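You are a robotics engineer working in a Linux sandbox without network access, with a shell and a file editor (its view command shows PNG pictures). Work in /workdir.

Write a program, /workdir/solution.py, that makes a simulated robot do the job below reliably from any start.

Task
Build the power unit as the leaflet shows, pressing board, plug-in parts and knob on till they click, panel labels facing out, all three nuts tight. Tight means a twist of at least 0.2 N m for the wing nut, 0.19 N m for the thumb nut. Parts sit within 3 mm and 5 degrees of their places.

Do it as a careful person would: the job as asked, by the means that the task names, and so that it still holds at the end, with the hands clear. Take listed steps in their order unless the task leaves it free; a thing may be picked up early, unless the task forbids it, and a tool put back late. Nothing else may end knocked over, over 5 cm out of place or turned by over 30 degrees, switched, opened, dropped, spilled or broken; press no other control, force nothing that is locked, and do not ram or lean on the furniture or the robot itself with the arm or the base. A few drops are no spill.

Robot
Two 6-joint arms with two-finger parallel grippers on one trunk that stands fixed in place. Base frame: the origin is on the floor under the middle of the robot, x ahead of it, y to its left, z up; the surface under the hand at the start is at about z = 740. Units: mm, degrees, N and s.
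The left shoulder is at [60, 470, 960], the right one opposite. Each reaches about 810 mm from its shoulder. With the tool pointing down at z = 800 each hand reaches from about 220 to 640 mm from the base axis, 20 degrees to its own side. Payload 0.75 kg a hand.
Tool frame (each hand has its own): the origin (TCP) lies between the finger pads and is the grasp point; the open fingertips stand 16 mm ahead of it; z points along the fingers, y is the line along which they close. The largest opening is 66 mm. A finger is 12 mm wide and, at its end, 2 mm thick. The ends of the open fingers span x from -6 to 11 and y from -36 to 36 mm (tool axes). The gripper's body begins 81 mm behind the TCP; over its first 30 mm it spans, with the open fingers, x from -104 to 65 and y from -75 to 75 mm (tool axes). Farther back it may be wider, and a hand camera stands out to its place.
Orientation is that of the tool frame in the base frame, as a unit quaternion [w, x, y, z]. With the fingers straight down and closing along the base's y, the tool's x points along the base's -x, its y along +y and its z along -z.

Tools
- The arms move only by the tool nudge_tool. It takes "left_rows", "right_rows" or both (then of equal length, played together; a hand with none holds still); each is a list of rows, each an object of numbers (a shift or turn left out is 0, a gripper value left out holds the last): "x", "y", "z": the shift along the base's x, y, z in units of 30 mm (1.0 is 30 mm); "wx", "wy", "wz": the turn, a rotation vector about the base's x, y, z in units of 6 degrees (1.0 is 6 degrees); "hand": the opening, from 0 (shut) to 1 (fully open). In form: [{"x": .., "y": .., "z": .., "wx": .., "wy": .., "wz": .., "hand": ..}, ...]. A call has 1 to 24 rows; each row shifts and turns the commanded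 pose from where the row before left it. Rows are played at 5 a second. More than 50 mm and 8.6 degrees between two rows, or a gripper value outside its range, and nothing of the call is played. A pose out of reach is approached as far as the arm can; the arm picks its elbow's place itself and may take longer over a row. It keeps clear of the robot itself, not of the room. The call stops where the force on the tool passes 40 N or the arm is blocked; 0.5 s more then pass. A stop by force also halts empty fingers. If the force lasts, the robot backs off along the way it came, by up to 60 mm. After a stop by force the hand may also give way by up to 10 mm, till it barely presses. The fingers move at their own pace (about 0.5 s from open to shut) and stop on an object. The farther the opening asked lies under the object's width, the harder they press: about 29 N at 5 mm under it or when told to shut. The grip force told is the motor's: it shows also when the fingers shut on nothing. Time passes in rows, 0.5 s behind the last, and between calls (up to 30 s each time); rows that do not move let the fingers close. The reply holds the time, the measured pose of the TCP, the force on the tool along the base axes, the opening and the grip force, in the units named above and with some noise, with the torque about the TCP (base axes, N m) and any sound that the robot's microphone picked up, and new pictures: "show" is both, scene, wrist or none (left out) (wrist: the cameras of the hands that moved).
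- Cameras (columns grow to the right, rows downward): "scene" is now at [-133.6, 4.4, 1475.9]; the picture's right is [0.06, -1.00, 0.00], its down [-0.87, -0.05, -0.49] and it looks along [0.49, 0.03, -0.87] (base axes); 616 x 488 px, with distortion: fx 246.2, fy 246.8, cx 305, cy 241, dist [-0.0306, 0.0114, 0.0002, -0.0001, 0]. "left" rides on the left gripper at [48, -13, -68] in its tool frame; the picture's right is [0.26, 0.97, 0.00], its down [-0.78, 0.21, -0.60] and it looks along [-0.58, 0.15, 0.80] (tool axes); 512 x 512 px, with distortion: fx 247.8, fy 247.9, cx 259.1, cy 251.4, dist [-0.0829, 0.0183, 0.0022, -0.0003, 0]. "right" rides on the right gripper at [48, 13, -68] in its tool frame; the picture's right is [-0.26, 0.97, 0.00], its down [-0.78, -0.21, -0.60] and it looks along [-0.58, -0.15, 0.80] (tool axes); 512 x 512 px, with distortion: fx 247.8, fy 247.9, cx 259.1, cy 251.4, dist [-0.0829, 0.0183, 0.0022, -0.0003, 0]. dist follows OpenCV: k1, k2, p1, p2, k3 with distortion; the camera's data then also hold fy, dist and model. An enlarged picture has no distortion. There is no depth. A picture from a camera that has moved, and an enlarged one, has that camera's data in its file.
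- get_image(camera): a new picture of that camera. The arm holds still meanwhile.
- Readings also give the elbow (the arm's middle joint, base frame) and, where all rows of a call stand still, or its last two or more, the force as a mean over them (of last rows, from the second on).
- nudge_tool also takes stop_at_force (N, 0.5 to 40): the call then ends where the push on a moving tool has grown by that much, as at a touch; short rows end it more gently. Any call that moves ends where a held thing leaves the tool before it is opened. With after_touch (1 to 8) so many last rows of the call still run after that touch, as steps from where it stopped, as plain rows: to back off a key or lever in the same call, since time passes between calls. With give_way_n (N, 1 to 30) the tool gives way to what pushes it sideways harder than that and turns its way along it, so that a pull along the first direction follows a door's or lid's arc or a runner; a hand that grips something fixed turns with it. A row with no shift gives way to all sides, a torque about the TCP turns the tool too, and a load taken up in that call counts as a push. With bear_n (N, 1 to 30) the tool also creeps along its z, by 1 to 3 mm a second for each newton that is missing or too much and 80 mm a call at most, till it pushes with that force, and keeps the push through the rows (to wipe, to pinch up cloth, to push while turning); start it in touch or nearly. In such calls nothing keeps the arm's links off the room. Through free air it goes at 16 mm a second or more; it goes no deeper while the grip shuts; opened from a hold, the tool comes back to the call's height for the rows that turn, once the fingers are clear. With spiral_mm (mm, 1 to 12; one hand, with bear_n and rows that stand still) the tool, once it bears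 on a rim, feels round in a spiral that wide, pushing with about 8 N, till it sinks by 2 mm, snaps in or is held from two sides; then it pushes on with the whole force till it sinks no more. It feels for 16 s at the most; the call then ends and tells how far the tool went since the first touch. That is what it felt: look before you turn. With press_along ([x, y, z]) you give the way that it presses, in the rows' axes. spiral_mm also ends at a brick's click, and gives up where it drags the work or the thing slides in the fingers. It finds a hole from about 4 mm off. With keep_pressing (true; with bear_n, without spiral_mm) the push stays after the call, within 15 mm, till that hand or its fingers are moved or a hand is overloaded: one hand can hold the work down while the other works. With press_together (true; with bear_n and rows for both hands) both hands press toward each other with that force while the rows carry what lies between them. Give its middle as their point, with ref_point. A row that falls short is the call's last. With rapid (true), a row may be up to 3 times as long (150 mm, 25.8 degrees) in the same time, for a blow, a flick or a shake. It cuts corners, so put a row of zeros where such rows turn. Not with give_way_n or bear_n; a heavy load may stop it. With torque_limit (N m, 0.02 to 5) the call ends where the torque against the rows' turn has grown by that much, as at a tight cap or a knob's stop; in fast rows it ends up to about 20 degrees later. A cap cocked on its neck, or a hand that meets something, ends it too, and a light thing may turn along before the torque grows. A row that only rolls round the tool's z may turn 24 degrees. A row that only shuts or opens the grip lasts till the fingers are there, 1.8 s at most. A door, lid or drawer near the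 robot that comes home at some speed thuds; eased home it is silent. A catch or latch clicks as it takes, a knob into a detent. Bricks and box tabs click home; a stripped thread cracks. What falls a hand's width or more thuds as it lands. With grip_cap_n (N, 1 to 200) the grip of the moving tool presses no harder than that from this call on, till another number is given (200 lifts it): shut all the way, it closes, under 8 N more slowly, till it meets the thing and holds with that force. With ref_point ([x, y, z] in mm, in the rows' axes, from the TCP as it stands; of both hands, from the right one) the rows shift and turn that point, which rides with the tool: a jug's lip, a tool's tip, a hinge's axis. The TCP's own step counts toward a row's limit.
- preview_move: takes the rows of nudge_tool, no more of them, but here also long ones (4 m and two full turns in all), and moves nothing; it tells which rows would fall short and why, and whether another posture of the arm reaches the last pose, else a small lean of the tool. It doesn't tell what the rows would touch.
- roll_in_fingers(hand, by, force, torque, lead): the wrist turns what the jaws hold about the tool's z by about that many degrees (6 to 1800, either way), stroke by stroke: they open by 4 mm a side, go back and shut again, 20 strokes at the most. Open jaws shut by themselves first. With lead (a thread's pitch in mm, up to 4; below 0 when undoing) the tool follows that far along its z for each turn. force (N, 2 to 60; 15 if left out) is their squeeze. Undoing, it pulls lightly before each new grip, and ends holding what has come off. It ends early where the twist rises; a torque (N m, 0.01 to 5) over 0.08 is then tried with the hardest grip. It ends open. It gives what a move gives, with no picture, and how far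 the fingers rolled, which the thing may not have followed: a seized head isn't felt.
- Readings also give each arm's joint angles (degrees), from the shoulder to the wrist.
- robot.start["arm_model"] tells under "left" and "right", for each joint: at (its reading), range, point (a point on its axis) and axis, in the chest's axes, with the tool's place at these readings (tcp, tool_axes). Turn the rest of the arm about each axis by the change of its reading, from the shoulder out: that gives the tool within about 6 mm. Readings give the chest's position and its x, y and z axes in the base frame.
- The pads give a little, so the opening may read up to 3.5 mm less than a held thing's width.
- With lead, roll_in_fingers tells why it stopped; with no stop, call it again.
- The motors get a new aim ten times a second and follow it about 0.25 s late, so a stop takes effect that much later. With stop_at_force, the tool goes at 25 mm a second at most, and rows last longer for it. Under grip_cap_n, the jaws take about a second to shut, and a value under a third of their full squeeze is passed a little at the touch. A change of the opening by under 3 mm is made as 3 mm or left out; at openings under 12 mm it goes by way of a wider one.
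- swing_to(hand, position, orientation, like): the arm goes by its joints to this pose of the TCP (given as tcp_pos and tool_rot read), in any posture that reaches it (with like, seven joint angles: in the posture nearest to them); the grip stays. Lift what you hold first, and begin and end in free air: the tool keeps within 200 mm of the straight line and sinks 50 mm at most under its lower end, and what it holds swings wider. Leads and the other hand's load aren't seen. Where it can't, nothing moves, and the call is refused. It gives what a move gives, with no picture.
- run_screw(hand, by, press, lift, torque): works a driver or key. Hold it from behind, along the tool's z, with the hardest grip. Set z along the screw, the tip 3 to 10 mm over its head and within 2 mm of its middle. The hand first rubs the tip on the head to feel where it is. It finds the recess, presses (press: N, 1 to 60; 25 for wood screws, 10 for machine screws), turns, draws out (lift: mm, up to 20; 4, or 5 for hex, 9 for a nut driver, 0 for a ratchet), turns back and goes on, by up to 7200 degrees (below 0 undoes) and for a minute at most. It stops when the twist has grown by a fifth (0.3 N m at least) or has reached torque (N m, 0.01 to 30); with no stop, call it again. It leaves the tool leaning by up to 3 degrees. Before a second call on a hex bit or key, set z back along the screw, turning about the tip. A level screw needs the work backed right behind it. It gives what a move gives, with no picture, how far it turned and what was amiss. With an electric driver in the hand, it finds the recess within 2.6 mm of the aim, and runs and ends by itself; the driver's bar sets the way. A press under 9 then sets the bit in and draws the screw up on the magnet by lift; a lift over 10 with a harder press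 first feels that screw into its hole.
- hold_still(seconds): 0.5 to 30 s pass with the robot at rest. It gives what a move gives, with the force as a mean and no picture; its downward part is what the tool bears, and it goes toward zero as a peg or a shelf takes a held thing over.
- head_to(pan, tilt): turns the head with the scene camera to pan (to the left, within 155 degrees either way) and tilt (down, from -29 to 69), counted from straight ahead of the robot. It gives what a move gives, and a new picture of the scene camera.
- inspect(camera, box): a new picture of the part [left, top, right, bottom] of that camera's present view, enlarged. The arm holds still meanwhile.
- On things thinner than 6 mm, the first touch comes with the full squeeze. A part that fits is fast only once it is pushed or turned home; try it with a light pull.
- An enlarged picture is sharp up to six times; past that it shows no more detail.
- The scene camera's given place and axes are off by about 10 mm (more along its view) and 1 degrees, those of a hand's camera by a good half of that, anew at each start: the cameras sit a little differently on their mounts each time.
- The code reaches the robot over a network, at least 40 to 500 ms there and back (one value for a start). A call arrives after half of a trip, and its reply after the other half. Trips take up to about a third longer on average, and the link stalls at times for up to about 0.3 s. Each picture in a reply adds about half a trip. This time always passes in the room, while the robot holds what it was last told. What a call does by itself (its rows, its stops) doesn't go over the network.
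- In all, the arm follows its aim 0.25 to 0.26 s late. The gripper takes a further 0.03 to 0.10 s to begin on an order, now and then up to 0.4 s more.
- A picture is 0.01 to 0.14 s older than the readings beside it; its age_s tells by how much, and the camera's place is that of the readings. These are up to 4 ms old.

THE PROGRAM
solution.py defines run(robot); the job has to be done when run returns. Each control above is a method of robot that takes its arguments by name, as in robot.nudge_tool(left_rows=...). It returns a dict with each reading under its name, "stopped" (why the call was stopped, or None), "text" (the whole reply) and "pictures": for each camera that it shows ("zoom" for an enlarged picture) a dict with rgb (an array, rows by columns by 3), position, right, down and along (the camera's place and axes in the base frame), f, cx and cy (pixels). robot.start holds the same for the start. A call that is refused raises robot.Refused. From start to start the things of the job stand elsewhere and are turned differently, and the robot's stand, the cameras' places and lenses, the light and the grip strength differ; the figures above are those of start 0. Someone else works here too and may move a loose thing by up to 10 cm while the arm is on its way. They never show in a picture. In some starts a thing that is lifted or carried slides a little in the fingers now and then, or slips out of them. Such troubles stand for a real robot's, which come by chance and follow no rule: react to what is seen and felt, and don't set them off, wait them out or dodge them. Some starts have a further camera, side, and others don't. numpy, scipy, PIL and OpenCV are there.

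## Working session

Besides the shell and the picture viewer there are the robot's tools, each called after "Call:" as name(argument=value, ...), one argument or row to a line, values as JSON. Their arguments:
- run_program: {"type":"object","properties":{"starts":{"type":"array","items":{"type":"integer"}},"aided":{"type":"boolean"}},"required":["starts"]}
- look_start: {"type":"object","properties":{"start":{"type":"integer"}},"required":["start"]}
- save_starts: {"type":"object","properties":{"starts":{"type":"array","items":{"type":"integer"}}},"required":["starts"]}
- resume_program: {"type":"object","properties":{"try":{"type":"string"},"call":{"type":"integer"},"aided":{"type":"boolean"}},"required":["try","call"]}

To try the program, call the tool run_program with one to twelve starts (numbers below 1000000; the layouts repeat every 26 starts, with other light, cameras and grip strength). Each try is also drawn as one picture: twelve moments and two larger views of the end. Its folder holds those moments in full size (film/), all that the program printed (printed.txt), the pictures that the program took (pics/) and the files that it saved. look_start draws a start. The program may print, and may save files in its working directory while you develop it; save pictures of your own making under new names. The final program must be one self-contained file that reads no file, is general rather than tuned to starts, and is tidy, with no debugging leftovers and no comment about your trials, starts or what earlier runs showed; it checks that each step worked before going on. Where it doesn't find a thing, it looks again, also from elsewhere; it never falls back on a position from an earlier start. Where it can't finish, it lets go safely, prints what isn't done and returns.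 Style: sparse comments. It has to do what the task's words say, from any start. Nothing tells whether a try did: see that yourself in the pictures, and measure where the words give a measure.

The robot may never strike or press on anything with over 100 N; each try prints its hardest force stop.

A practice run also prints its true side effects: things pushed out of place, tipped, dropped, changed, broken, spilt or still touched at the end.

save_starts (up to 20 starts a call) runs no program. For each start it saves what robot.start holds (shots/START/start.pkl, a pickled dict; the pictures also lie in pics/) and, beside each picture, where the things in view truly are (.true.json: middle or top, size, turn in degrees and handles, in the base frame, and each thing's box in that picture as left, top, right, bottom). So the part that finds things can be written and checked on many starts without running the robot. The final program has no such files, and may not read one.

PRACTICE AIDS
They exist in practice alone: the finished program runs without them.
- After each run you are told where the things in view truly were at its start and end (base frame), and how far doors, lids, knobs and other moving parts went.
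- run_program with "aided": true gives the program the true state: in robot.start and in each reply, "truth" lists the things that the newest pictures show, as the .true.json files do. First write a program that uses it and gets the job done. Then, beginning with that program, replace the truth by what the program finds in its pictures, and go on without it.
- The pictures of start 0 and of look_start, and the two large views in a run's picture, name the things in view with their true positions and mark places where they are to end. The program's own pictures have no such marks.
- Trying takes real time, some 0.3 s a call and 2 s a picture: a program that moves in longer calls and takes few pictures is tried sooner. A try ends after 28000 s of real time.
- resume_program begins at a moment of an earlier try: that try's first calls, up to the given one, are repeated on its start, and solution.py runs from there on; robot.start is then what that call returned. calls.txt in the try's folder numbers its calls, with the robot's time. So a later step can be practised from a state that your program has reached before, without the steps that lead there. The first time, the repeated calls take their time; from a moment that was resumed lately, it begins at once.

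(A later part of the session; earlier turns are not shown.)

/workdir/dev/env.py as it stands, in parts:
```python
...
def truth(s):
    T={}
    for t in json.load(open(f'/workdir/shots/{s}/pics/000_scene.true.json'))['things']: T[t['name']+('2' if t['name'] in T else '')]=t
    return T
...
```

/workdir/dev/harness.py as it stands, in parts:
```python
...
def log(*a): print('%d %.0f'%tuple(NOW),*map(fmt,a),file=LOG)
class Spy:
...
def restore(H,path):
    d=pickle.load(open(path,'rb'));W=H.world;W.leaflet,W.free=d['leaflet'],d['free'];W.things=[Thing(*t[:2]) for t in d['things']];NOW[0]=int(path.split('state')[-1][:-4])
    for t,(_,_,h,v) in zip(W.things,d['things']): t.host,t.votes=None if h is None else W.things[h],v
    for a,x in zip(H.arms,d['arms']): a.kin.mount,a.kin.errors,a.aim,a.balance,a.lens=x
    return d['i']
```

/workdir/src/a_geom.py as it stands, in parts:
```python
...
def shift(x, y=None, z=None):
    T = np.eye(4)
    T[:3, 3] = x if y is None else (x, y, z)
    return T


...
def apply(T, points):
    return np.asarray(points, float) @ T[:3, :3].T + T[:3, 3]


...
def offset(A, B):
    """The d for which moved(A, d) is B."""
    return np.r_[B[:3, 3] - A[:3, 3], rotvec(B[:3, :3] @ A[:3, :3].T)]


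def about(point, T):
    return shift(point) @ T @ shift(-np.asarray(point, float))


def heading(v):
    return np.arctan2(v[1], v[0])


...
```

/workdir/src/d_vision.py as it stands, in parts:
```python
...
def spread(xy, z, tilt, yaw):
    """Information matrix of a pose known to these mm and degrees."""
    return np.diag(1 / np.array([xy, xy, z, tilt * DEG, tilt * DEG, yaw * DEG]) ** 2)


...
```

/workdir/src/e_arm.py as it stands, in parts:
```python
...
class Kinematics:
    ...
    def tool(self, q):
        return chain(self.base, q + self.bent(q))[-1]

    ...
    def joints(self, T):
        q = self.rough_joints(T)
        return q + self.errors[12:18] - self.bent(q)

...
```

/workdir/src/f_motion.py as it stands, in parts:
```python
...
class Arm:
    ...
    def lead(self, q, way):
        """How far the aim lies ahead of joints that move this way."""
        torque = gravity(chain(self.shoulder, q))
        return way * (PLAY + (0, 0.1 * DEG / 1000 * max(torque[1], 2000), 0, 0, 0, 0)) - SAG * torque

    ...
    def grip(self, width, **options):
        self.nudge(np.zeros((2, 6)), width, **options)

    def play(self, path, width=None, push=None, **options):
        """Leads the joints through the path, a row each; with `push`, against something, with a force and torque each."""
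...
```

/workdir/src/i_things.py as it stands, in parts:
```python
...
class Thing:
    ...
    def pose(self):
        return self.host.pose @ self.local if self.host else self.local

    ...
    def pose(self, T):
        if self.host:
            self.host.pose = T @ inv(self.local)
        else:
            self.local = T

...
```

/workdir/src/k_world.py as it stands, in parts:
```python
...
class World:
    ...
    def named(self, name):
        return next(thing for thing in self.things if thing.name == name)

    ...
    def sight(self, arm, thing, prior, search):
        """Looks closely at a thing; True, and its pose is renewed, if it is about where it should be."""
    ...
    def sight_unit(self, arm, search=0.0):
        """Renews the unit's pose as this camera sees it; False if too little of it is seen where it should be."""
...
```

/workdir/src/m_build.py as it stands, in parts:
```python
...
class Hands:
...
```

```bash
cd /workdir && cat solution.py && cat dev/harness.py dev/go.sh dev/lg.sh dev/ed.py dev/sheet.py && wc -l runs/026_start18/log.txt && sed -n '120,400p' runs/026_start18/log.txt | cut -c1-150
```

```text
exec(open('/workdir/dev/harness.py').read())
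def tighten(self,site,T):
    load,arm=self.load,self.load.arm;P=(T@load.pose)[:3,3];tot=[0]
    def h(): return (arm.tool@load.pose)[2,3]-P[2]
    def go(a,F=3,step=8):
        T0=arm.tool;n=int(abs(a)/step+.999);c=(T0@load.pose)[:3,3]
        arm.play([arm.kin.joints(about(c,rz(-a*DEG*k/n))@T0) for k in range(1,n+1)],push=None if F is None else [np.array([0,0,-F,0,0,0])]*n)
        lag=offset(about(c,rz(-a*DEG))@T0,arm.tool)[5]/DEG
        if a>0: tot[0]+=a-lag
        log('turn',a,tot[0],'h',h(),'lag',lag,'Tz',arm.reply['left_wrist_torque'][2],'w',arm.width,(arm.tool@load.pose)[:2,3]-P[:2]);return lag
    log('q5',arm.q[5]/DEG);T0=arm.tool
    for k in range(3):
        go(30);X=arm.tool;arm.bear(-2.5);log('pull',h())
        if arm.tool[2,3]>X[2,3]+1: arm.slide(X,1);arm.sink([2,2])
    go(60);arm.bear(-2.5);log('pull',h());arm.close_view(P[None]+5*UP,25)
    for k in range(30):
        arm.bear(0);X=arm.tool;arm.grip(44);go(-180,None);arm.slide(about((X@load.pose)[:3,3],rz(np.pi))@X);arm.grip(0)
        if k%3==0: self.world.sight_held(load)
        if h()>2.5: go(180);continue
        for j in range(12):
            if go(15)>1.2: break
        else: continue
        break
    for j in range(30):
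        X=arm.tool;arm.bear(2,150+25*j);log('twist',150+25*j,offset(X,arm.tool)[5]/DEG,arm.reply['left_wrist_torque'][2],arm.width)
        if j%5==4: self.world.sight_held(load)
        if arm.heard: break
Hands.tighten=tighten
def run(robot):
  try:
    H=Hands(Spy(robot));restore(H,'/workdir/runs/025_start18/state215.pkl');H.build(STEPS[4])
  except Exception: log(traceback.format_exc())
# dev harness: logging + overlays. exec'd by solution.py
exec(open('/workdir/dev/env.py').read())
import traceback,re
LOG=open('log.txt','w',buffering=1);NOW=[0,0];os.makedirs('v',exist_ok=True)
def fmt(a):
    if isinstance(a,(float,np.floating)): return '%.2f'%a
    if isinstance(a,np.ndarray): return '['+' '.join('%.1f'%x for x in a.ravel())+']'
    return str(a)
def log(*a): print('%d %.0f'%tuple(NOW),*map(fmt,a),file=LOG)
class Spy:
    def __init__(s,r): s.r=r;s.start=r.start;s.Refused=r.Refused;s.truth=None
    def __getattr__(s,n):
        def f(**k):
            x=getattr(s.r,n)(**k);NOW[0]+=1;NOW[1]=x.get('time',NOW[1])
            if x.get('truth'): s.truth=x['truth']
            t=[l for l in x['text'].split('\n') if l and not re.match(r'(time|chest|head pan|(left|right)(_\w+|_joint angles|_mean force| joints allow.*):)',l)]
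            if t and n not in('inspect','get_image'): log('  TEXT',' | '.join(t)[:400])
            return x
        return f
_pic=Arm.picture
def pic(s,box=None):
    v=_pic(s,box);v.n=NOW[0];pickle.dump(packview(v),open(f'v/{v.n}.pkl','wb'));return v
Arm.picture=pic
def snap(view,bodies,others,text):
    cv2.imwrite(f'v/{view.n}.jpg',lab(draw(view,bodies,[*others,*view.hand]),f'{view.n} {text}')[...,::-1])
def note(*a): log(*a)
def dump(H,i):
    W=H.world;pickle.dump(dict(i=i,arms=[(a.kin.mount,a.kin.errors,a.aim,a.balance,a.lens) for a in H.arms],leaflet=W.leaflet,free=W.free,
      things=[(t.name,t.local,t.host and W.things.index(t.host),t.votes) for t in W.things]),open(f'state{NOW[0]}.pkl','wb'));log('#### STATE',i,STEPS[i].part if i<len(STEPS) else '')
def restore(H,path):
    d=pickle.load(open(path,'rb'));W=H.world;W.leaflet,W.free=d['leaflet'],d['free'];W.things=[Thing(*t[:2]) for t in d['things']];NOW[0]=int(path.split('state')[-1][:-4])
    for t,(_,_,h,v) in zip(W.things,d['things']): t.host,t.votes=None if h is None else W.things[h],v
    for a,x in zip(H.arms,d['arms']): a.kin.mount,a.kin.errors,a.aim,a.balance,a.lens=x
    return d['i']
#!/bin/bash
# go.sh [STATEFILE|-] 'python list of step numbers'
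cat > /workdir/solution.py <<EOT
exec(open('/workdir/dev/harness.py').read())
def run(robot):
  try:
    H=Hands(Spy(robot))
    H.world.survey() if '$1'=='-' else restore(H,'/workdir/runs/$1.pkl')
    for i in $2:
        dump(H,i);H.build(STEPS[i])
    dump(H,i+1)
    $3
  except Exception: log(traceback.format_exc())
EOT
#!/bin/bash
# lg.sh RUNSUFFIX [grep pattern] : compact log
d=$(ls -d /workdir/runs/*$1 | tail -1)
sed -E 's/-0\.0\b/0/g; s/\b0\.([0-9])/.\1/g' $d/log.txt | cut -d' ' -f1,3- | grep -E "${2:-.}" | cut -c1-250
def sub(p,*pairs):
    p='/workdir/'+p;s=open(p).read()
    for a,b in zip(pairs[::2],pairs[1::2]):
        assert s.count(a)==1,(s.count(a),a)
        s=s.replace(a,b)
    open(p,'w').write(s)
def cut(p,a,b,new):
    "replace from marker a up to (not including) marker b; b=None: to the end"
    p='/workdir/'+p;s=open(p).read();assert s.count(a)==1,(s.count(a),a);i=s.index(a);j=s.index(b,i+1) if b else len(s)
    open(p,'w').write(s[:i]+new+s[j:])
import sys,glob,cv2,os;sys.path.insert(0,'/workdir/dev')
from vis import *
d=sorted(glob.glob(f'/workdir/runs/*{sys.argv[1]}'))[-1];sz=int(sys.argv[2]);N=sorted(int(os.path.basename(f)[:-4]) for f in glob.glob(d+'/v/*.pkl'));ims=[]
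for a in sys.argv[3:]:
    lo,hi=map(int,(a+'-'+a).split('-')[:2])
    for n in N:
        if lo<=n<=hi:
            if os.path.exists(f'{d}/v/{n}.jpg'): ims.append(cv2.imread(f'{d}/v/{n}.jpg')[...,::-1])
            else: im=bright(cv2.imdecode(pickle.load(open(f'{d}/v/{n}.pkl','rb'))['jpg'],1),.7);cv2.putText(im,str(n),(3,20),0,.7,(255,255,0),2);ims.append(im)
save('c1',grid(ims,min(len(ims),1600//sz),(sz,sz)));print(len(ims))
173 runs/026_start18/log.txt
398 531 turn 15 1773.71 h -0.24 lag 0.45 Tz 0.07 w 31.70 [1.2 0.8]
399 532 turn 15 1788.23 h -0.25 lag 0.48 Tz 0.11 w 31.70 [1.3 0.9]
400 533 turn 15 1802.68 h -0.47 lag 0.55 Tz 0.11 w 31.70 [1.4 0.7]
401 534 turn 15 1816.82 h -0.49 lag 0.86 Tz 0.15 w 31.70 [1.3 0.5]
402 536 turn 15 1831.24 h -0.42 lag 0.58 Tz 0.10 w 31.70 [1.3 0.1]
403 537 turn 15 1845.09 h -0.25 lag 1.15 Tz 0.12 w 31.70 [1.2 -0.1]
404 538 turn 15 1859.30 h -0.02 lag 0.79 Tz 0.10 w 32.00 [1.2 -0.4]
405 539 turn 15 1873.28 h 0.07 lag 1.02 Tz 0.12 w 32.00 [1.0 -0.4]
406 540 turn 15 1887.63 h 0.08 lag 0.65 Tz 0.08 w 32.00 [0.6 -0.6]
407 541 turn 15 1901.48 h 0.14 lag 1.15 Tz 0.12 w 32.20 [0.2 -0.5]
408 542 turn 15 1915.84 h 0.21 lag 0.65 Tz 0.10 w 32.20 [-0.2 -0.5]
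411 550 turn -180 1915.84 h -0.82 lag -0.07 Tz -0.04 w 44.20 [-1.6 -1.3]
414 554 turn 15 1930.48 h 1.80 lag 0.35 Tz 0.09 w 32.20 [1.3 1.8]
415 555 turn 15 1944.82 h 1.91 lag 0.66 Tz 0.07 w 32.40 [1.4 1.6]
416 556 turn 15 1959.22 h 1.87 lag 0.61 Tz 0.10 w 32.40 [1.9 1.4]
417 557 turn 15 1973.74 h 1.46 lag 0.48 Tz 0.12 w 32.40 [1.7 1.3]
418 558 turn 15 1988.42 h 1.51 lag 0.32 Tz 0.07 w 32.40 [1.9 1.0]
419 559 turn 15 2002.97 h 1.47 lag 0.45 Tz 0.05 w 32.40 [2.0 0.6]
420 560 turn 15 2017.21 h 1.33 lag 0.76 Tz 0.04 w 32.40 [1.6 0.3]
421 561 turn 15 2031.43 h 1.03 lag 0.78 Tz 0.02 w 32.20 [1.5 0.3]
422 562 turn 15 2046.22 h 1.00 lag 0.21 Tz 0.01 w 32.20 [1.2 0.0]
423 563 turn 15 2060.69 h 0.62 lag 0.53 Tz 0.01 w 32.20 [0.9 0.0]
424 564 turn 15 2075.15 h 0.60 lag 0.53 Tz 0.02 w 32.20 [0.4 -0.3]
425 566 turn 15 2089.66 h 0.54 lag 0.49 Tz 0.04 w 32.20 [0.2 -0.1]
428 573 turn -180 2089.66 h -0.16 lag 0.13 Tz 0.00 w 44.20 [-0.1 -1.6]
431 576 turn 15 2104.19 h 1.35 lag 0.47 Tz 0.11 w 31.70 [-0.5 1.4]
432 577 turn 15 2118.93 h 1.27 lag 0.27 Tz 0.09 w 31.50 [-0.5 1.3]
433 578 turn 15 2133.28 h 1.43 lag 0.65 Tz 0.13 w 31.50 [-0.8 1.5]
434 580 turn 15 2147.59 h 1.41 lag 0.69 Tz 0.17 w 31.10 [-1.2 2.3]
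435 581 turn 15 2161.89 h 1.46 lag 0.70 Tz 0.01 w 27.10 [-1.0 5.0]
436 582   TEXT stopped in row 1 (left hand): the held thing left the tool; the commanded pose is now the measured one
436 582 Traceback (most recent call last):
  File "solution.py", line 31, in run
    H=Hands(Spy(robot));restore(H,'/workdir/runs/025_start18/state215.pkl');H.build(STEPS[4])
                                                                            ~~~~~~~^^^^^^^^^^
  File "/workdir/src/m_build.py", line 161, in build
    self.insert(site, local, route.relief)
    ~~~~~~~~~~~^^^^^^^^^^^^^^^^^^^^^^^^^^^
  File "/workdir/src/m_build.py", line 140, in insert
    self.tighten(site, T)
    ~~~~~~~~~~~~^^^^^^^^^
  File "solution.py", line 21, in tighten
    if go(15)>1.2: break
       ~~^^^^
  File "solution.py", line 7, in go
    arm.play([arm.kin.joints(about(c,rz(-a*DEG*k/n))@T0) for k in range(1,n+1)],push=None if F is None else [np.array([0,0,-F,0,0,0])]*n)
    ~~~~~~~~^^^^^^^^^^^^^^^^^^^^^^^^^^^^^^^^^^^^^^^^^^^^^^^^^^^^^^^^^^^^^^^^^^^^^^^^^^^^^^^^^^^^^^^^^^^^^^^^^^^^^^^^^^^^^^^^^^^^^^^^^^^^^
  File "/workdir/src/f_motion.py", line 87, in play
    self.nudge([steps[0] / parts] * parts + steps[1:], width, **options)
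    ~~~~~~~~~~^^^^^^^^^^^^^^^^^^^^^^^^^^^^^^^^^^^^^^^^^^^^^^^^^^^^^^^^^^
  File "/workdir/src/f_motion.py", line 69, in nudge
    raise Stopped(f"the {self.side} arm was stopped: {self.reply['stopped']}")
<run_path>.Stopped: the left arm was stopped: stopped in row 1 (left hand): the held thing left the tool; the commanded pose is now the measured one
```

```bash
cd /workdir && ls runs/026_start18 runs/026_start18/v | head -60; cat runs/026_start18/*.txt 2>/dev/null | grep -v '^[0-9]' | head -20; awk 'NR<=120 && ($3!="turn" || $4!=15 || NR%4==0)' runs/026_start18/log.txt | cut -c1-110; python3 dev/sheet.py 026_start18 400 215-500
```

```text
runs/026_start18:
calls.txt
film
film.png
log.txt
pics
printed.txt
solution.py
v

runs/026_start18/v:
218.jpg
218.pkl
225.jpg
225.pkl
227.jpg
227.pkl
239.jpg
239.pkl
246.jpg
246.pkl
248.jpg
248.pkl
249.jpg
249.pkl
252.jpg
252.pkl
253.jpg
253.pkl
267.pkl
273.jpg
273.pkl
314.jpg
314.pkl
344.jpg
344.pkl
396.jpg
396.pkl
  File "solution.py", line 31, in run
    H=Hands(Spy(robot));restore(H,'/workdir/runs/025_start18/state215.pkl');H.build(STEPS[4])
                                                                            ~~~~~~~^^^^^^^^^^
  File "/workdir/src/m_build.py", line 161, in build
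    self.insert(site, local, route.relief)
    ~~~~~~~~~~~^^^^^^^^^^^^^^^^^^^^^^^^^^^
  File "/workdir/src/m_build.py", line 140, in insert
    self.tighten(site, T)
    ~~~~~~~~~~~~^^^^^^^^^
  File "solution.py", line 21, in tighten
    if go(15)>1.2: break
       ~~^^^^
  File "solution.py", line 7, in go
    arm.play([arm.kin.joints(about(c,rz(-a*DEG*k/n))@T0) for k in range(1,n+1)],push=None if F is None else [np.array([0,0,-F,0,0,0])]*n)
    ~~~~~~~~^^^^^^^^^^^^^^^^^^^^^^^^^^^^^^^^^^^^^^^^^^^^^^^^^^^^^^^^^^^^^^^^^^^^^^^^^^^^^^^^^^^^^^^^^^^^^^^^^^^^^^^^^^^^^^^^^^^^^^^^^^^^^
  File "/workdir/src/f_motion.py", line 87, in play
    self.nudge([steps[0] / parts] * parts + steps[1:], width, **options)
    ~~~~~~~~~~^^^^^^^^^^^^^^^^^^^^^^^^^^^^^^^^^^^^^^^^^^^^^^^^^^^^^^^^^^
  File "/workdir/src/f_motion.py", line 69, in nudge
    raise Stopped(f"the {self.side} arm was stopped: {self.reply['stopped']}")
215 0 == pick wing nut 1.57 right 34 0.81
218 270 sight wing nut 0.84 0.61 528 [0.2 0.1 -0.4 0.1 -0.3 -0.1]
222 274 at [-0.9 -0.9 0.6 0.0 0.1 0.4]
223 276 grip 32.40 33.00
225 277 held 0.85 530 [-0.2 -0.1 -0.3 0.4 0.3 0.3] 32.40
225 277 put 1.57 False [376.0 -56.0 740.0]
227 279 held 0.94 536 [0.0 0.0 -0.0 -0.1 0.0 -0.0] 32.40
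233 286 down True [-0.2 -0.5 -1.1 -0.1 0.2 0.2]
236 289 == pick wing nut 0.50 left 34 10.03
239 297 sight wing nut 0.87 0.67 516 [0.1 0.1 -1.3 0.3 -0.2 -0.1]
243 302 at [-1.0 0.5 0.2 -0.2 -0.0 -0.2]
244 303 grip 32.40 33.00
246 304 held 0.75 563 [0.2 -0.2 -0.2 0.9 0.0 -0.1] 32.40
246 304 put 0.26 True [518.1 352.5 788.6]
248 309 held 0.83 569 [0.1 -0.1 -0.3 0.4 -0.0 0.3] 32.40
249 309 unit 0.68 429 [0.1 0.2 -0.2 0.3 0.5 0.2]
252 312 held 0.87 574 [0.0 0.0 -0.1 -0.1 -0.1 -0.1] 32.40
253 312 unit 0.69 405 [-0.1 -0.1 -0.1 0.0 -0.1 -0.1]
254 314 at [0.3 0.4 -0.6 0.3 -0.3 0.0]
258 318 sunk [0.4 0.7 4.7 0.3 -0.5 0.0]
258 318 q5 4.70
259 319 turn 30 29.91 h 4.78 lag 0.09 Tz 0.09 w 32.40 [0.1 0.3]
260 320 pull 4.92
261 322 turn 30 59.80 h 4.48 lag 0.11 Tz 0.11 w 32.40 [-0.0 0.1]
262 323 pull 4.69
263 325 turn 30 89.74 h 4.34 lag 0.06 Tz 0.13 w 32.40 [-0.3 0.3]
264 326 pull 4.48
265 328 turn 60 149.47 h 4.05 lag 0.27 Tz -0.01 w 32.40 [-0.8 0.5]
266 329 pull 4.19
270 337 turn -180 149.47 h 4.35 lag -0.08 Tz -0.06 w 44.40 [-2.3 1.3]
273 340 held 0.71 595 [-1.1 -0.1 -2.1 0.6 0.1 0.2] 32.70
274 346 turn 180 328.96 h 3.24 lag 0.51 Tz 0.01 w 32.70 [-0.6 0.5]
277 354 turn -180 328.96 h 4.47 lag -0.36 Tz -0.07 w 43.70 [-0.1 -0.2]
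282 359 turn 15 373.97 h 1.69 lag -0.14 Tz 0.11 w 32.20 [-1.1 1.4]
286 364 turn 15 433.82 h 1.21 lag 0.21 Tz 0.06 w 32.20 [0.6 1.6]
290 368 turn 15 494.37 h 0.51 lag -0.31 Tz 0.04 w 32.20 [0.9 0.8]
294 377 turn -180 509.45 h -0.55 lag -0.26 Tz -0.05 w 44.20 [-0.9 1.1]
298 381 turn 15 538.88 h -1.14 lag 0.42 Tz 0.10 w 31.70 [0.5 0.9]
302 385 turn 15 598.40 h -1.56 lag 0.38 Tz 0.11 w 31.70 [0.5 0.4]
306 390 turn 15 657.94 h -2.32 lag -0.07 Tz 0.01 w 31.70 [-0.3 -0.0]
311 399 turn -180 687.51 h -1.73 lag -0.11 Tz -0.06 w 43.70 [-1.4 -1.5]
314 402 held 0.82 581 [0.8 -0.0 -6.5 0.8 0.9 0.3] 31.30
315 407 turn 180 867.69 h 2.07 lag -0.18 Tz 0.01 w 31.30 [-0.6 0.4]
318 415 turn -180 867.69 h 4.38 lag 0.13 Tz -0.06 w 44.40 [0.6 -0.3]
321 423 turn 180 1048.31 h 1.92 lag -0.62 Tz 0.00 w 31.50 [0.3 0.1]
324 430 turn -180 1048.31 h 0.54 lag -0.53 Tz -0.02 w 44.40 [-1.7 -0.5]
330 441 turn 15 1106.14 h 1.44 lag 0.85 Tz 0.17 w 36.60 [-0.6 -3.3]
334 446 turn 15 1165.28 h 1.01 lag 0.13 Tz 0.14 w 36.80 [-3.2 -0.9]
338 450 turn 15 1224.21 h 0.84 lag 0.23 Tz 0.09 w 36.80 [-3.0 2.6]
341 458 turn -180 1224.21 h 2.70 lag 0.07 Tz -0.07 w 43.70 [-4.3 4.6]
344 460 held 0.75 577 [-3.2 0.2 0.3 -1.2 -0.4 1.1] 31.50
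346 462 turn 15 1253.39 h 1.21 lag 0.55 Tz 0.06 w 31.30 [0.5 0.9]
350 466 turn 15 1311.32 h 0.82 lag 0.41 Tz 0.11 w 31.30 [0.1 0.2]
354 471 turn 15 1369.13 h 0.75 lag 0.62 Tz 0.05 w 31.30 [-0.4 0.3]
359 480 turn -180 1397.82 h 0.57 lag -0.09 Tz -0.07 w 44.20 [-1.1 -2.4]
362 484 turn 15 1412.38 h 0.98 lag 0.44 Tz 0.14 w 31.30 [-2.6 0.6]
366 488 turn 15 1469.63 h 0.79 lag 0.72 Tz 0.15 w 31.30 [-1.2 3.0]
370 493 turn 15 1526.97 h 0.78 lag 0.53 Tz 0.09 w 31.30 [1.3 3.3]
376 504 turn -180 1570.48 h 1.59 lag 0.07 Tz -0.07 w 44.40 [3.7 1.0]
382 510 turn 15 1628.48 h 1.14 lag 0.56 Tz 0.13 w 31.50 [2.1 0.1]
386 514 turn 15 1686.38 h 0.99 lag 0.57 Tz 0.16 w 31.50 [0.5 -1.1]
390 519 turn 15 1744.62 h 0.98 lag 0.12 Tz 0.07 w 31.70 [-1.9 -0.4]
393 526 turn -180 1744.62 h -0.29 lag -0.09 Tz -0.07 w 43.70 [-1.5 -0.5]
396 529 held 0.79 563 [-2.6 -0.3 1.7 1.7 4.5 -2.4] 31.70
398 531 turn 15 1773.71 h -0.24 lag 0.45 Tz 0.07 w 31.70 [1.2 0.8]
14
```

View /workdir/pics/c1.png

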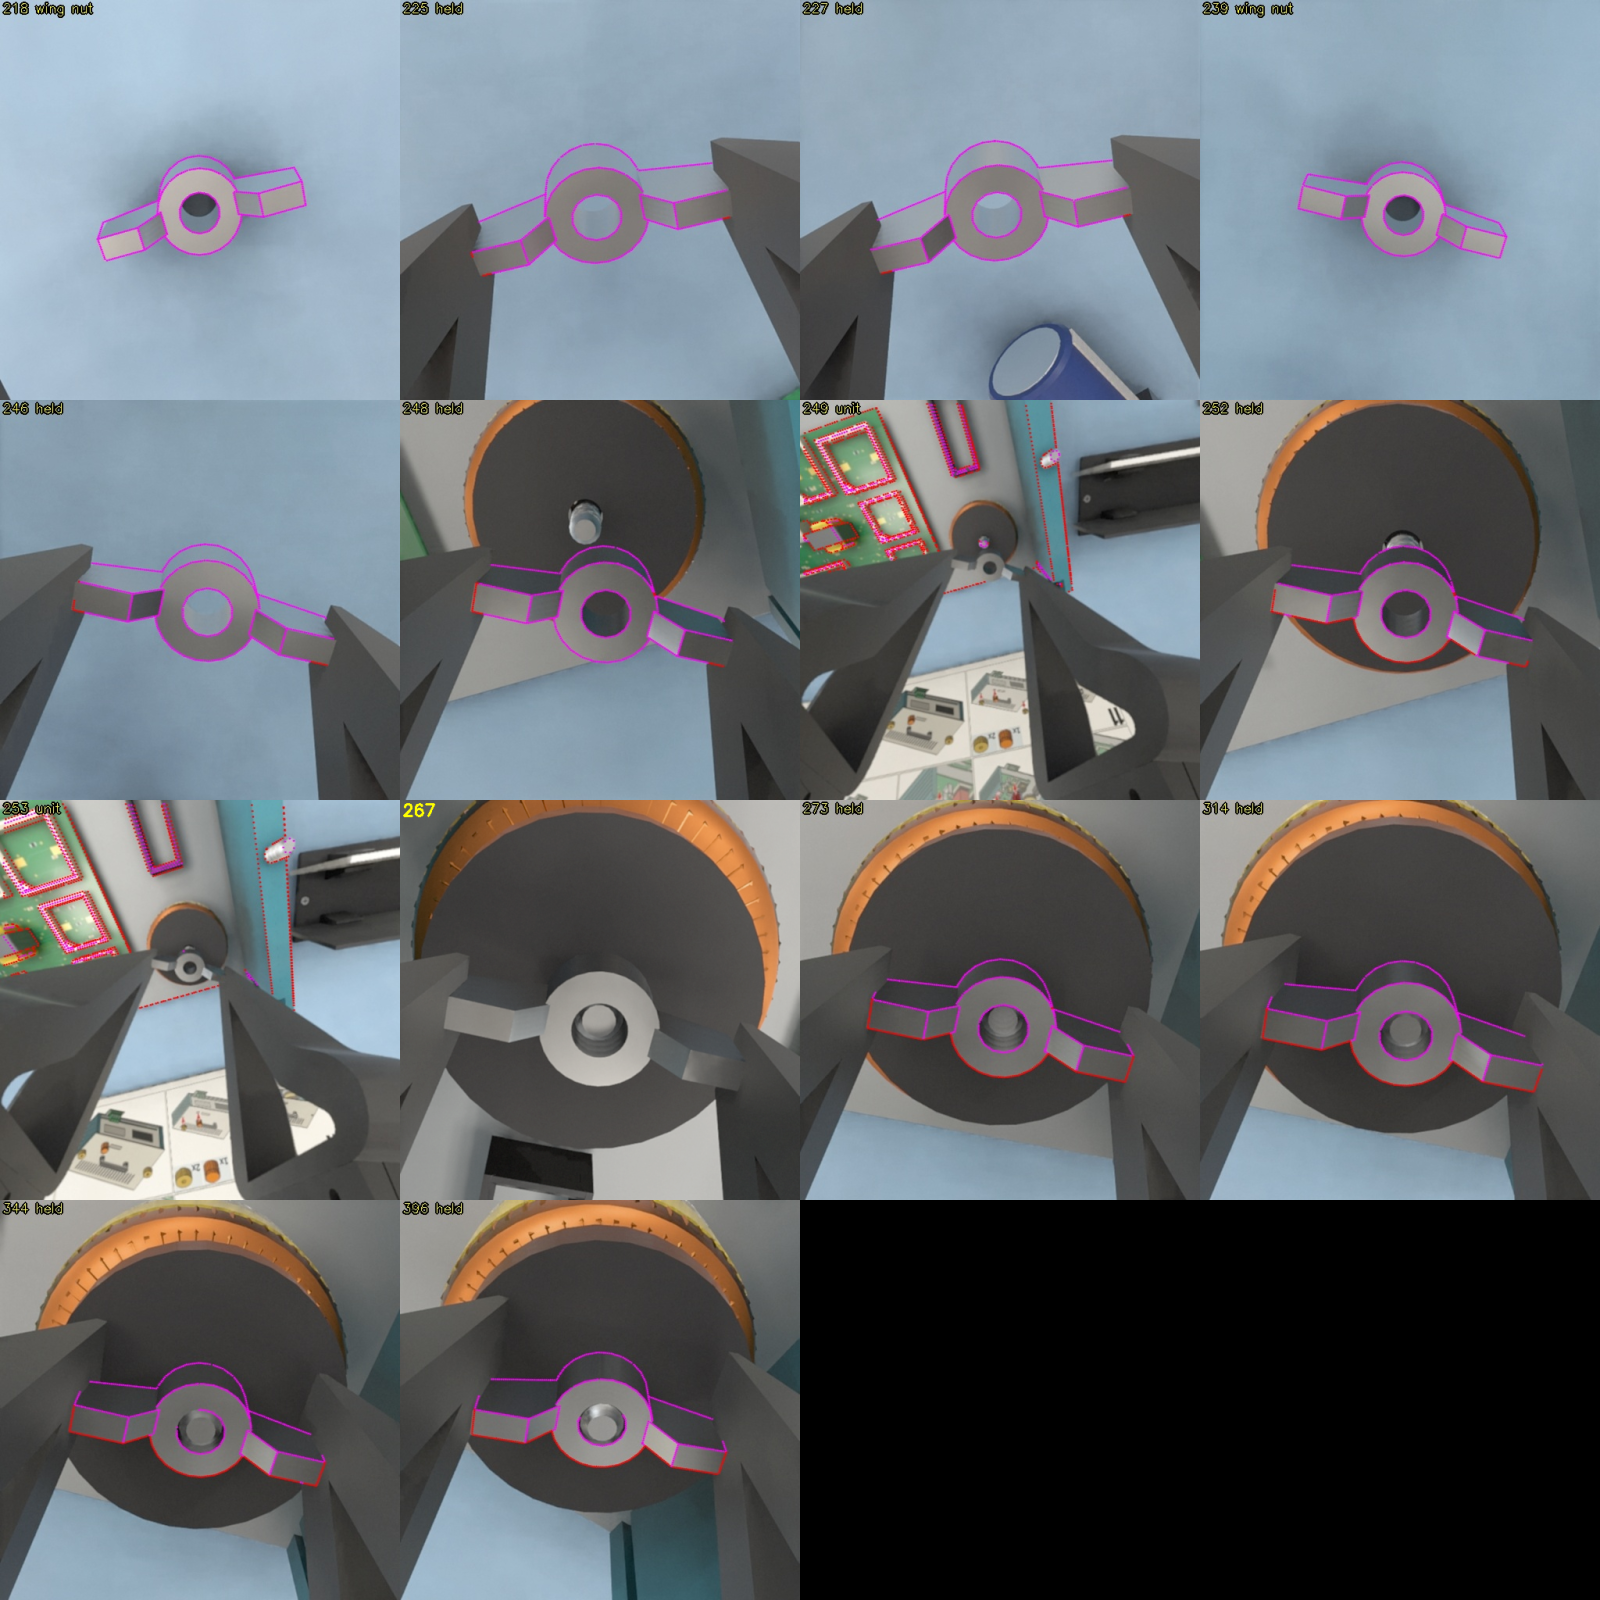

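View /workdir/runs/026_start18/film.png

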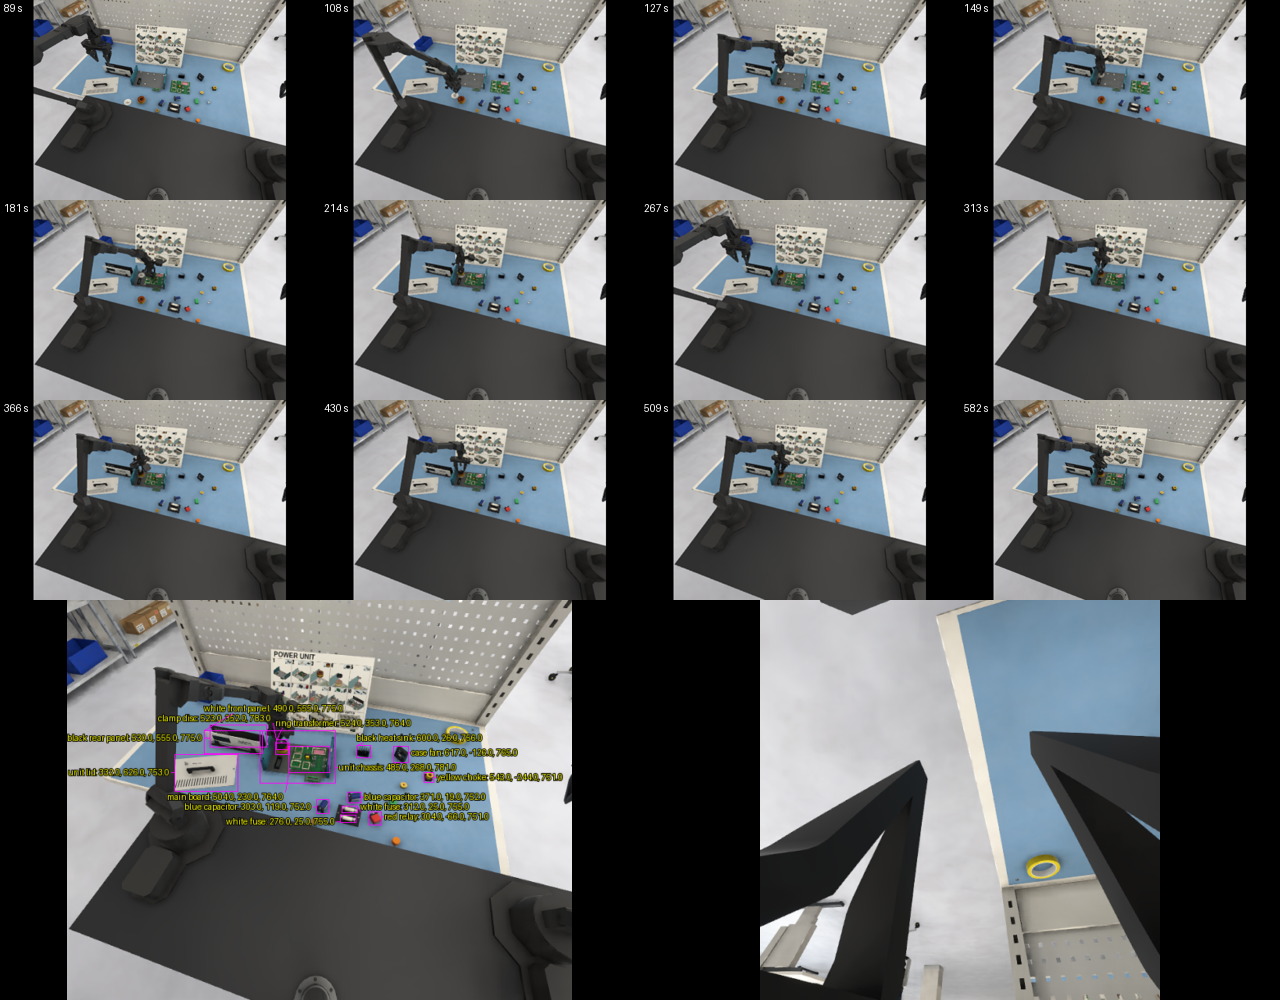

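```bash
cd /workdir && sed -n '425,437p' runs/026_start18/calls.txt | cut -c1-200; cat > solution.py <<'E'
exec(open('/workdir/dev/harness.py').read())
def run(robot):
  try:
    H=Hands(Spy(robot));restore(H,'/workdir/runs/025_start18/state215.pkl');NOW[0]=429;W=H.world;arm=H.arms[0];arm.aim=arm.q+arm.lead(arm.q,0)
    nut=W.named('wing nut');ch=W.named('chassis');W.sight_unit(arm,5)
    nut.pose=shift(apply(ch.pose,(-80,34,48)))@rz(heading(arm.tool[:,1]));nut.votes[0]=99
    def see():
        W.sight(arm,nut,spread(2,2,1,12),4);p=inv(arm.tool)@nut.pose
        log('NUT',heading(nut.pose[:,0])/DEG,'intool',p[:3,3],heading(p[:,0])/DEG,'inch',(inv(ch.pose)@nut.pose)[:3,3])
    see();arm.grip(0);see()
    T0=arm.tool;c=nut.pose[:3,3]
    for a in list(range(5,40,5))+list(range(40,90,1)):
        arm.play([arm.kin.joints(about(c,rz(-a*DEG))@T0)],push=[np.array([0,0,0,0,0,-1.])])
        log(a,'lag',offset(about(c,rz(-a*DEG))@T0,arm.tool)[5]/DEG,'Tz',arm.reply['left_wrist_torque'][2],'w',arm.width)
        if a%5==0: see()
  except Exception: log(traceback.format_exc())
E
```

```text
425 565.5 s nudge_tool
426 566.6 s nudge_tool
427 567.9 s nudge_tool
428 573.1 s nudge_tool
429 574.0 s nudge_tool
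430 575.3 s nudge_tool
431 576.3 s nudge_tool
432 577.4 s nudge_tool
433 578.4 s nudge_tool
434 579.5 s nudge_tool
435 580.7 s nudge_tool
436 581.8 s nudge_tool
```

Call:
resume_program(
  try="026_start18",
  call=429,
  aided=true,
)

```text
start 18: the program ran to its end; ended at 596 s after 29 calls; force stops 0; side effects: none; picture: runs/027_start18/film.png
truly, at the start (base frame, mm): unit chassis middle [485.0, 267.0, 781.0], turned -83.0 degrees; white transformer seat middle [249.0, 358.0, 747.0], turned 154.0 degrees; ring transformer middle [286.0, 263.0, 755.0], turned -88.0 degrees; clamp disc middle [205.0, -28.0, 744.0], turned 129.0 degrees; case fan middle [617.0, -126.0, 765.0], turned 140.0 degrees; white front panel middle [490.0, 555.0, 775.0], turned -90.0 degrees; black rear panel middle [530.0, 555.0, 775.0], turned -90.0 degrees; unit lid middle [332.0, 626.0, 753.0], turned 112.0 degrees; main board middle [491.0, 15.0, 752.0], turned -84.0 degrees; blue capacitor middle [303.0, 119.0, 752.0], turned -13.0 degrees; blue capacitor middle [371.0, 19.0, 752.0], turned -64.0 degrees; yellow choke middle [543.0, -244.0, 751.0], turned -172.0 degrees; red relay middle [304.0, -66.0, 751.0], turned -142.0 degrees; black heat sink middle [600.0, 26.0, 756.0], turned -86.0 degrees; white fuse middle [276.0, 25.0, 755.0], turned -90.0 degrees; white fuse middle [312.0, 25.0, 755.0], turned -90.0 degrees
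truly, at the end (base frame, mm): unit chassis middle [486.0, 267.0, 781.0], turned -84.0 degrees; white transformer seat middle [526.0, 352.0, 753.0], turned 125.0 degrees; ring transformer middle [527.0, 351.0, 764.0], turned -126.0 degrees; clamp disc middle [526.0, 352.0, 783.0], turned -145.0 degrees; case fan middle [617.0, -126.0, 765.0], turned 140.0 degrees; white front panel middle [490.0, 555.0, 775.0], turned -90.0 degrees; black rear panel middle [530.0, 555.0, 775.0], turned -90.0 degrees; unit lid middle [332.0, 626.0, 753.0], turned 112.0 degrees; main board middle [505.0, 228.0, 764.0], turned -83.0 degrees; blue capacitor middle [303.0, 119.0, 752.0], turned -13.0 degrees; blue capacitor middle [371.0, 19.0, 752.0], turned -64.0 degrees; yellow choke middle [543.0, -244.0, 751.0], turned -172.0 degrees; red relay middle [304.0, -66.0, 751.0], turned -142.0 degrees; black heat sink middle [600.0, 26.0, 756.0], turned -86.0 degrees; white fuse middle [276.0, 25.0, 755.0], turned -90.0 degrees; white fuse middle [312.0, 25.0, 755.0], turned -90.0 degrees
```

```bash
cd /workdir && dev/lg.sh 027_start18 | cut -c1-130 | head -50; python3 dev/sheet.py 027_start18 400 429-500
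```

```text
430 unit .83 488 [.8 1.0 -1.4 .6 .1 .1]
431 sight wing nut .79 .49 568 [.6 .4 -.5 .1 -.2 2.1]
431 NUT 139.03 intool [-5.6 .7 19.5] 87.93 inch [-80.4 34.6 47.5]
433 sight wing nut .84 .49 497 [-.4 .4 .1 .0 0 -1.2]
433 NUT 137.83 intool [-5.4 -1.3 19.1] 89.39 inch [-80.8 34.3 47.6]
434 5 lag .36 Tz .07 w 31.70
435 sight wing nut .76 .49 559 [-.2 -.1 .6 -.2 .0 -4.7]
435 NUT 133.15 intool [-5.3 -1.2 18.8] 89.43 inch [-80.7 34.1 48.2]
436 10 lag .65 Tz .08 w 31.70
437 sight wing nut .75 .48 557 [.3 0 -.1 .2 .2 -4.6]
437 NUT 128.52 intool [-5.2 -1.3 18.7] 89.36 inch [-80.6 34.4 48.0]
438 15 lag .53 Tz .09 w 31.70
439 sight wing nut .77 .48 551 [-.9 .3 0 -.2 -.1 -5.5]
439 NUT 123.03 intool [-5.1 -1.2 19.1] 89.72 inch [-81.0 33.5 48.0]
440 20 lag .40 Tz .07 w 31.70
441 sight wing nut .73 .47 552 [.1 -.4 .1 .1 .1 -4.7]
441 NUT 118.30 intool [-4.9 -1.5 18.8] 89.33 inch [-80.6 33.5 48.1]
442 25 lag .39 Tz .11 w 31.70
443 sight wing nut .72 .48 552 [-.7 .7 -.1 .1 0 -4.9]
443 NUT 113.37 intool [-4.7 -.9 19.0] 89.24 inch [-81.3 33.0 48.1]
444 30 lag .33 Tz .09 w 31.70
445 sight wing nut .74 .47 552 [0 0 -.2 .0 .0 -4.9]
445 NUT 108.48 intool [-5.3 -1.2 19.1] 89.07 inch [-81.3 32.9 47.9]
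446 35 lag .40 Tz .12 w 31.70
447 sight wing nut .74 .48 550 [.5 -.3 .0 -.1 -.1 -5.2]
447 NUT 103.30 intool [-5.5 -1.3 18.9] 89.31 inch [-80.9 33.4 47.9]
448 40 lag .34 Tz .08 w 31.70
449 sight wing nut .79 .48 538 [.5 -.6 -.1 .0 -.2 -4.6]
449 NUT 98.73 intool [-5.6 -1.5 19.0] 88.84 inch [-80.3 33.9 47.8]
450 41 lag .22 Tz .02 w 31.70
451 42 lag .11 Tz .00 w 31.70
452 43 lag .34 Tz .02 w 31.30
453 44 lag .35 Tz .12 w 31.10
454 45 lag .48 Tz .14 w 31.10
455 sight wing nut .86 .48 482 [-.5 .3 -.2 0 .0 -2.0]
455 NUT 96.72 intool [-6.2 -1.4 19.3] 85.98 inch [-80.6 33.4 47.6]
456 46 lag .29 Tz .09 w 31.10
457 47 lag .64 Tz .12 w 31.10
458   TEXT stopped in row 1 (left hand): the held thing left the tool; the commanded pose is now the measured one
458 Traceback (most recent call last):
 File "solution.py", line 13, in run
   arm.play([arm.kin.joints(about(c,rz(-a*DEG))@T0)],push=[np.array([0,0,0,0,0,-1.])])
   ~~~~~~~~^^^^^^^^^^^^^^^^^^^^^^^^^^^^^^^^^^^^^^^^^^^^^^^^^^^^^^^^^^^^^^^^^^^^^^^^^^^
 File "/workdir/src/f_motion.py", line 87, in play
   self.nudge([steps[0] / parts] * parts + steps[1:], width, **options)
   ~~~~~~~~~~^^^^^^^^^^^^^^^^^^^^^^^^^^^^^^^^^^^^^^^^^^^^^^^^^^^^^^^^^^
 File "/workdir/src/f_motion.py", line 69, in nudge
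   raise Stopped(f"the {self.side} arm was stopped: {self.reply['stopped']}")
<run_path>.Stopped: left arm was stopped: stopped in row 1 (left hand): the held thing left the tool; the commanded pose is now th
12
```

View /workdir/pics/c1.png

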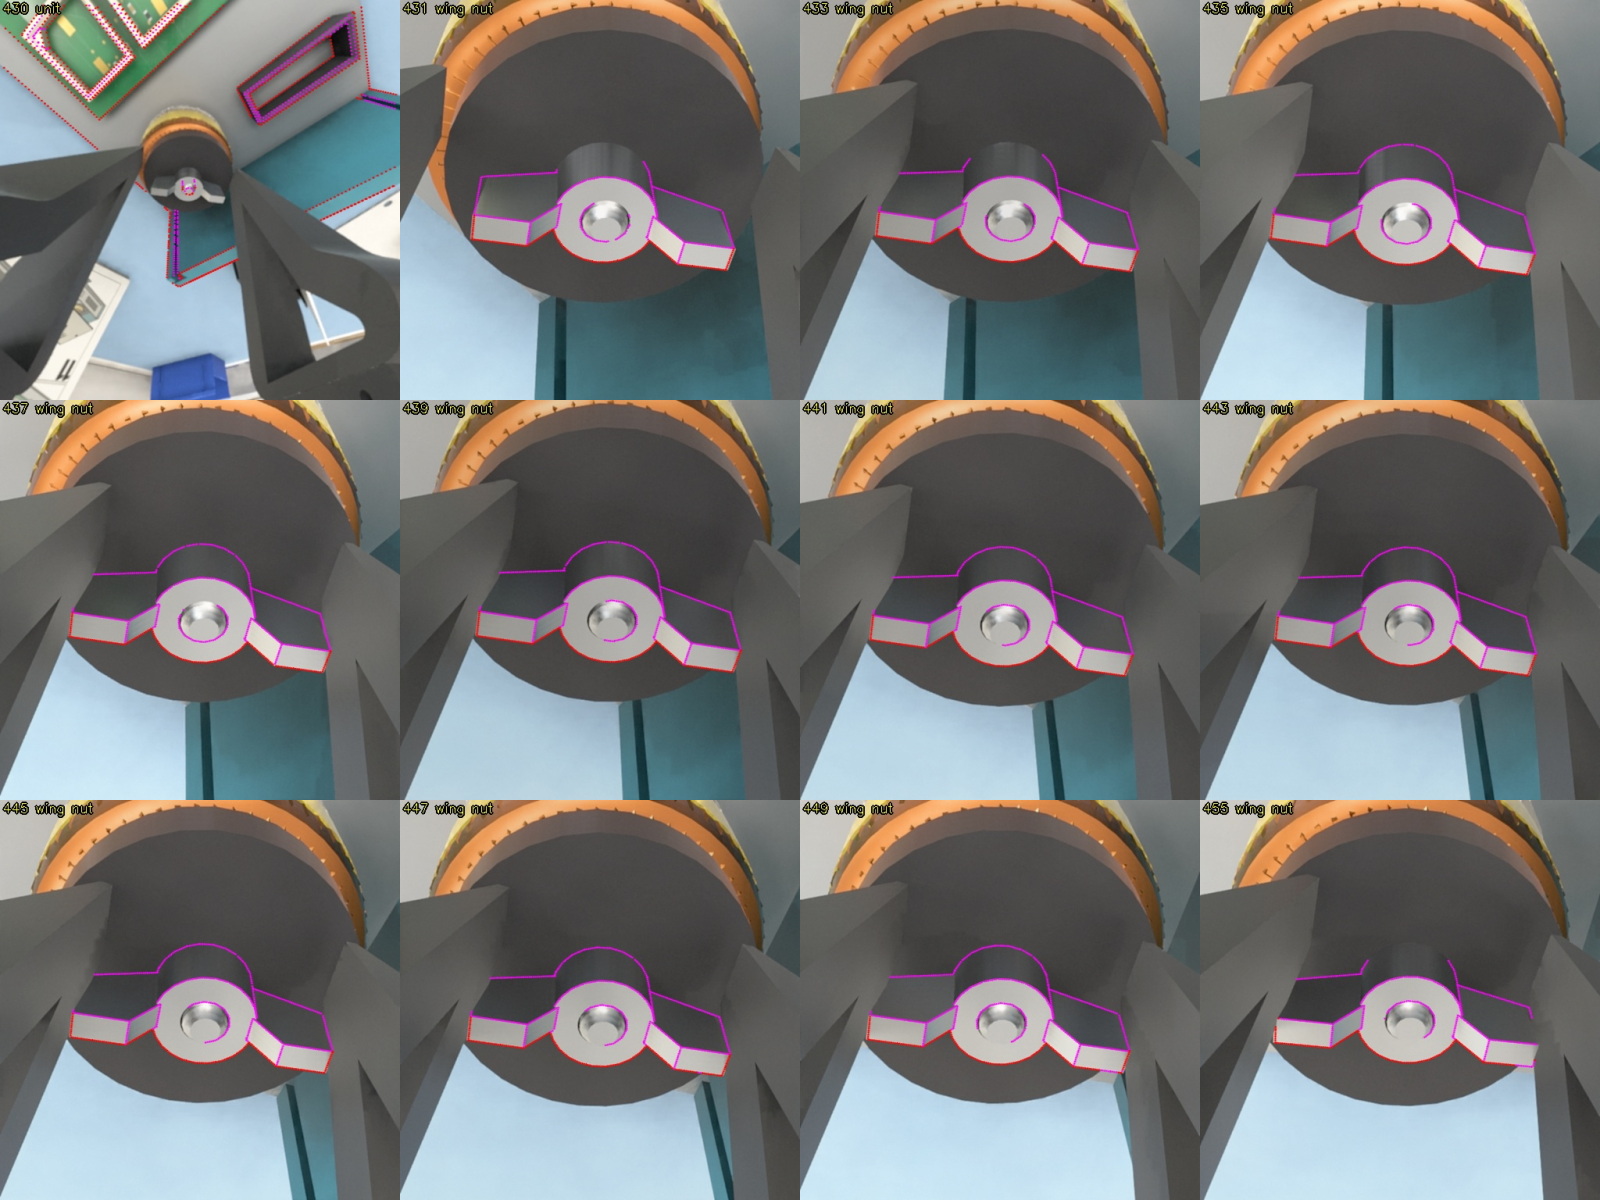

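```bash
cd /workdir && cat dev/p1.py dev/p2.py; grep -n "^def " dev/env.py; cat > dev/p4.py <<'E'
exec(open('/workdir/dev/env.py').read())
for s in range(26):
    t=truth(s);c=[x for x in t if 'chassis' in x['name']][0] if isinstance(t,list) else t['unit chassis']
    print(s,c) if s==0 else 0
    break
E
python3 dev/p4.py
```

```text
exec(open('/workdir/dev/env.py').read())
A=[FakeArm(h) for h in SHOULDERS]
print('   ',' '.join(f'{s.part[:4]:>4}' for s in STEPS))
for s in range(26):
    TR=truth(s);c=TR['unit chassis'];ch=Thing('chassis',shift(*c['centre'][:2],740)@rz(c['yaw']*DEG)@shift(0,14,0));H={'chassis':ch};th=[ch];txt=''
    for site in STEPS:
        k=KINDS[site.part];P=H[site.host].pose@site.pose;R=Relief([(ROBOT,shift(0,0,740))]+[(t.shape,t.pose) for t in th])
        r=Route(A,k,R,P@(KINDS['knob'].same if site.torque else k.same));tab=r.costs(r.goals,k.grasps,k.widths,True);i,a,g=np.unravel_index(tab.argmin(),tab.shape)
        T=r.goals[i]@k.grasps[g];txt+=' %s%2.0f%s'%('LR'[a],np.arccos(min(1,-T[2,2]))/DEG,'!' if A[a].kin.strain(T)>.3 else ' ') if np.isfinite(tab.min()) else ' --- '
        if site.part=='board':
            b=TR['main board'];bd=r.pick(shift(*b['centre'][:2],740)@rz(b['yaw']*DEG))[0]
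        t=Thing(site.part,P);th.append(t);H[site.part]=t
    print('%2d '%s,txt,'board direct %.1f'%bd)
exec(open('/workdir/dev/env.py').read())
tl=lambda T:round(np.arccos(min(1,-T[2,2]))/DEG)
for s in map(int,sys.argv[1:]):
    W=load_world(s);txt='';t0=time.process_time()
    for site in STEPS:
        th=[t for t in W.things if t.name==site.part and not t.host][0];host=W.named(site.host);r=W.route(th,host.pose@site.pose);txt+=' '+site.part[:4]+':'
        for k in range(4):
            c,a,AP,G,w=r.pick(th.pose)
            if not np.isfinite(c): txt+='XXX' if np.isfinite(r.costs(r.goals,th.kind.grasps,th.kind.widths,True).min()) else '---';break
            c2,P,fin=r.put(a,G,w);txt+='~'*int(norm(offset(AP,G)[3:])/.19)+f'{a.side[0].upper()}{round(tl(th.pose@G)/10) or ""}>{round(tl(P@G)/10) or ""}';th.pose=P
            if k==0: c0=c
            if fin: txt+='(%.1f)'%c0 if c0>3.5 else '';break
        th.host,th.local=host,site.pose
    print(s,round(time.process_time()-t0),txt)
6:def draw(view,bodies,others=(),im=None,k=1,g=.7,col=None):
15:def lab(im,t):
17:def ortho(views,poses,x0,x1,y0,y1,z,k=6,step=10,g=.8):
28:def tune(make,P,free,views,poses,priors=None,others=None,it=(4,3,2.5,2.5),sig=1.5):
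52:def truth(s):
56:def readpose(r,h):
61:def mkview(l,A):
64:def packview(v,**k): return dict(side=v.arm.side,jpg=cv2.imencode('.png',v.rgb)[1],f=v.f,c=v.c,read=v.read,q=v.q,width=v.width,**k)
65:def survey_data(s):
72:def closeups():
77:def run_views(suffix,lo=0,hi=55,A=None):
83:def note(*a): NOTES.extend(a)
84:def log(*a): pass
85:def snap(*a): pass
86:def load_world(s,A=None):
0 {'name': 'unit chassis', 'centre': [487.0, 263.0, 781.0], 'size': [264.0, 192.0, 83.0], 'yaw': -96.0, 'tilt': 0, 'foot_top_z': [740.0, 823.0], 'box': [200, 158, 284, 217]}
```

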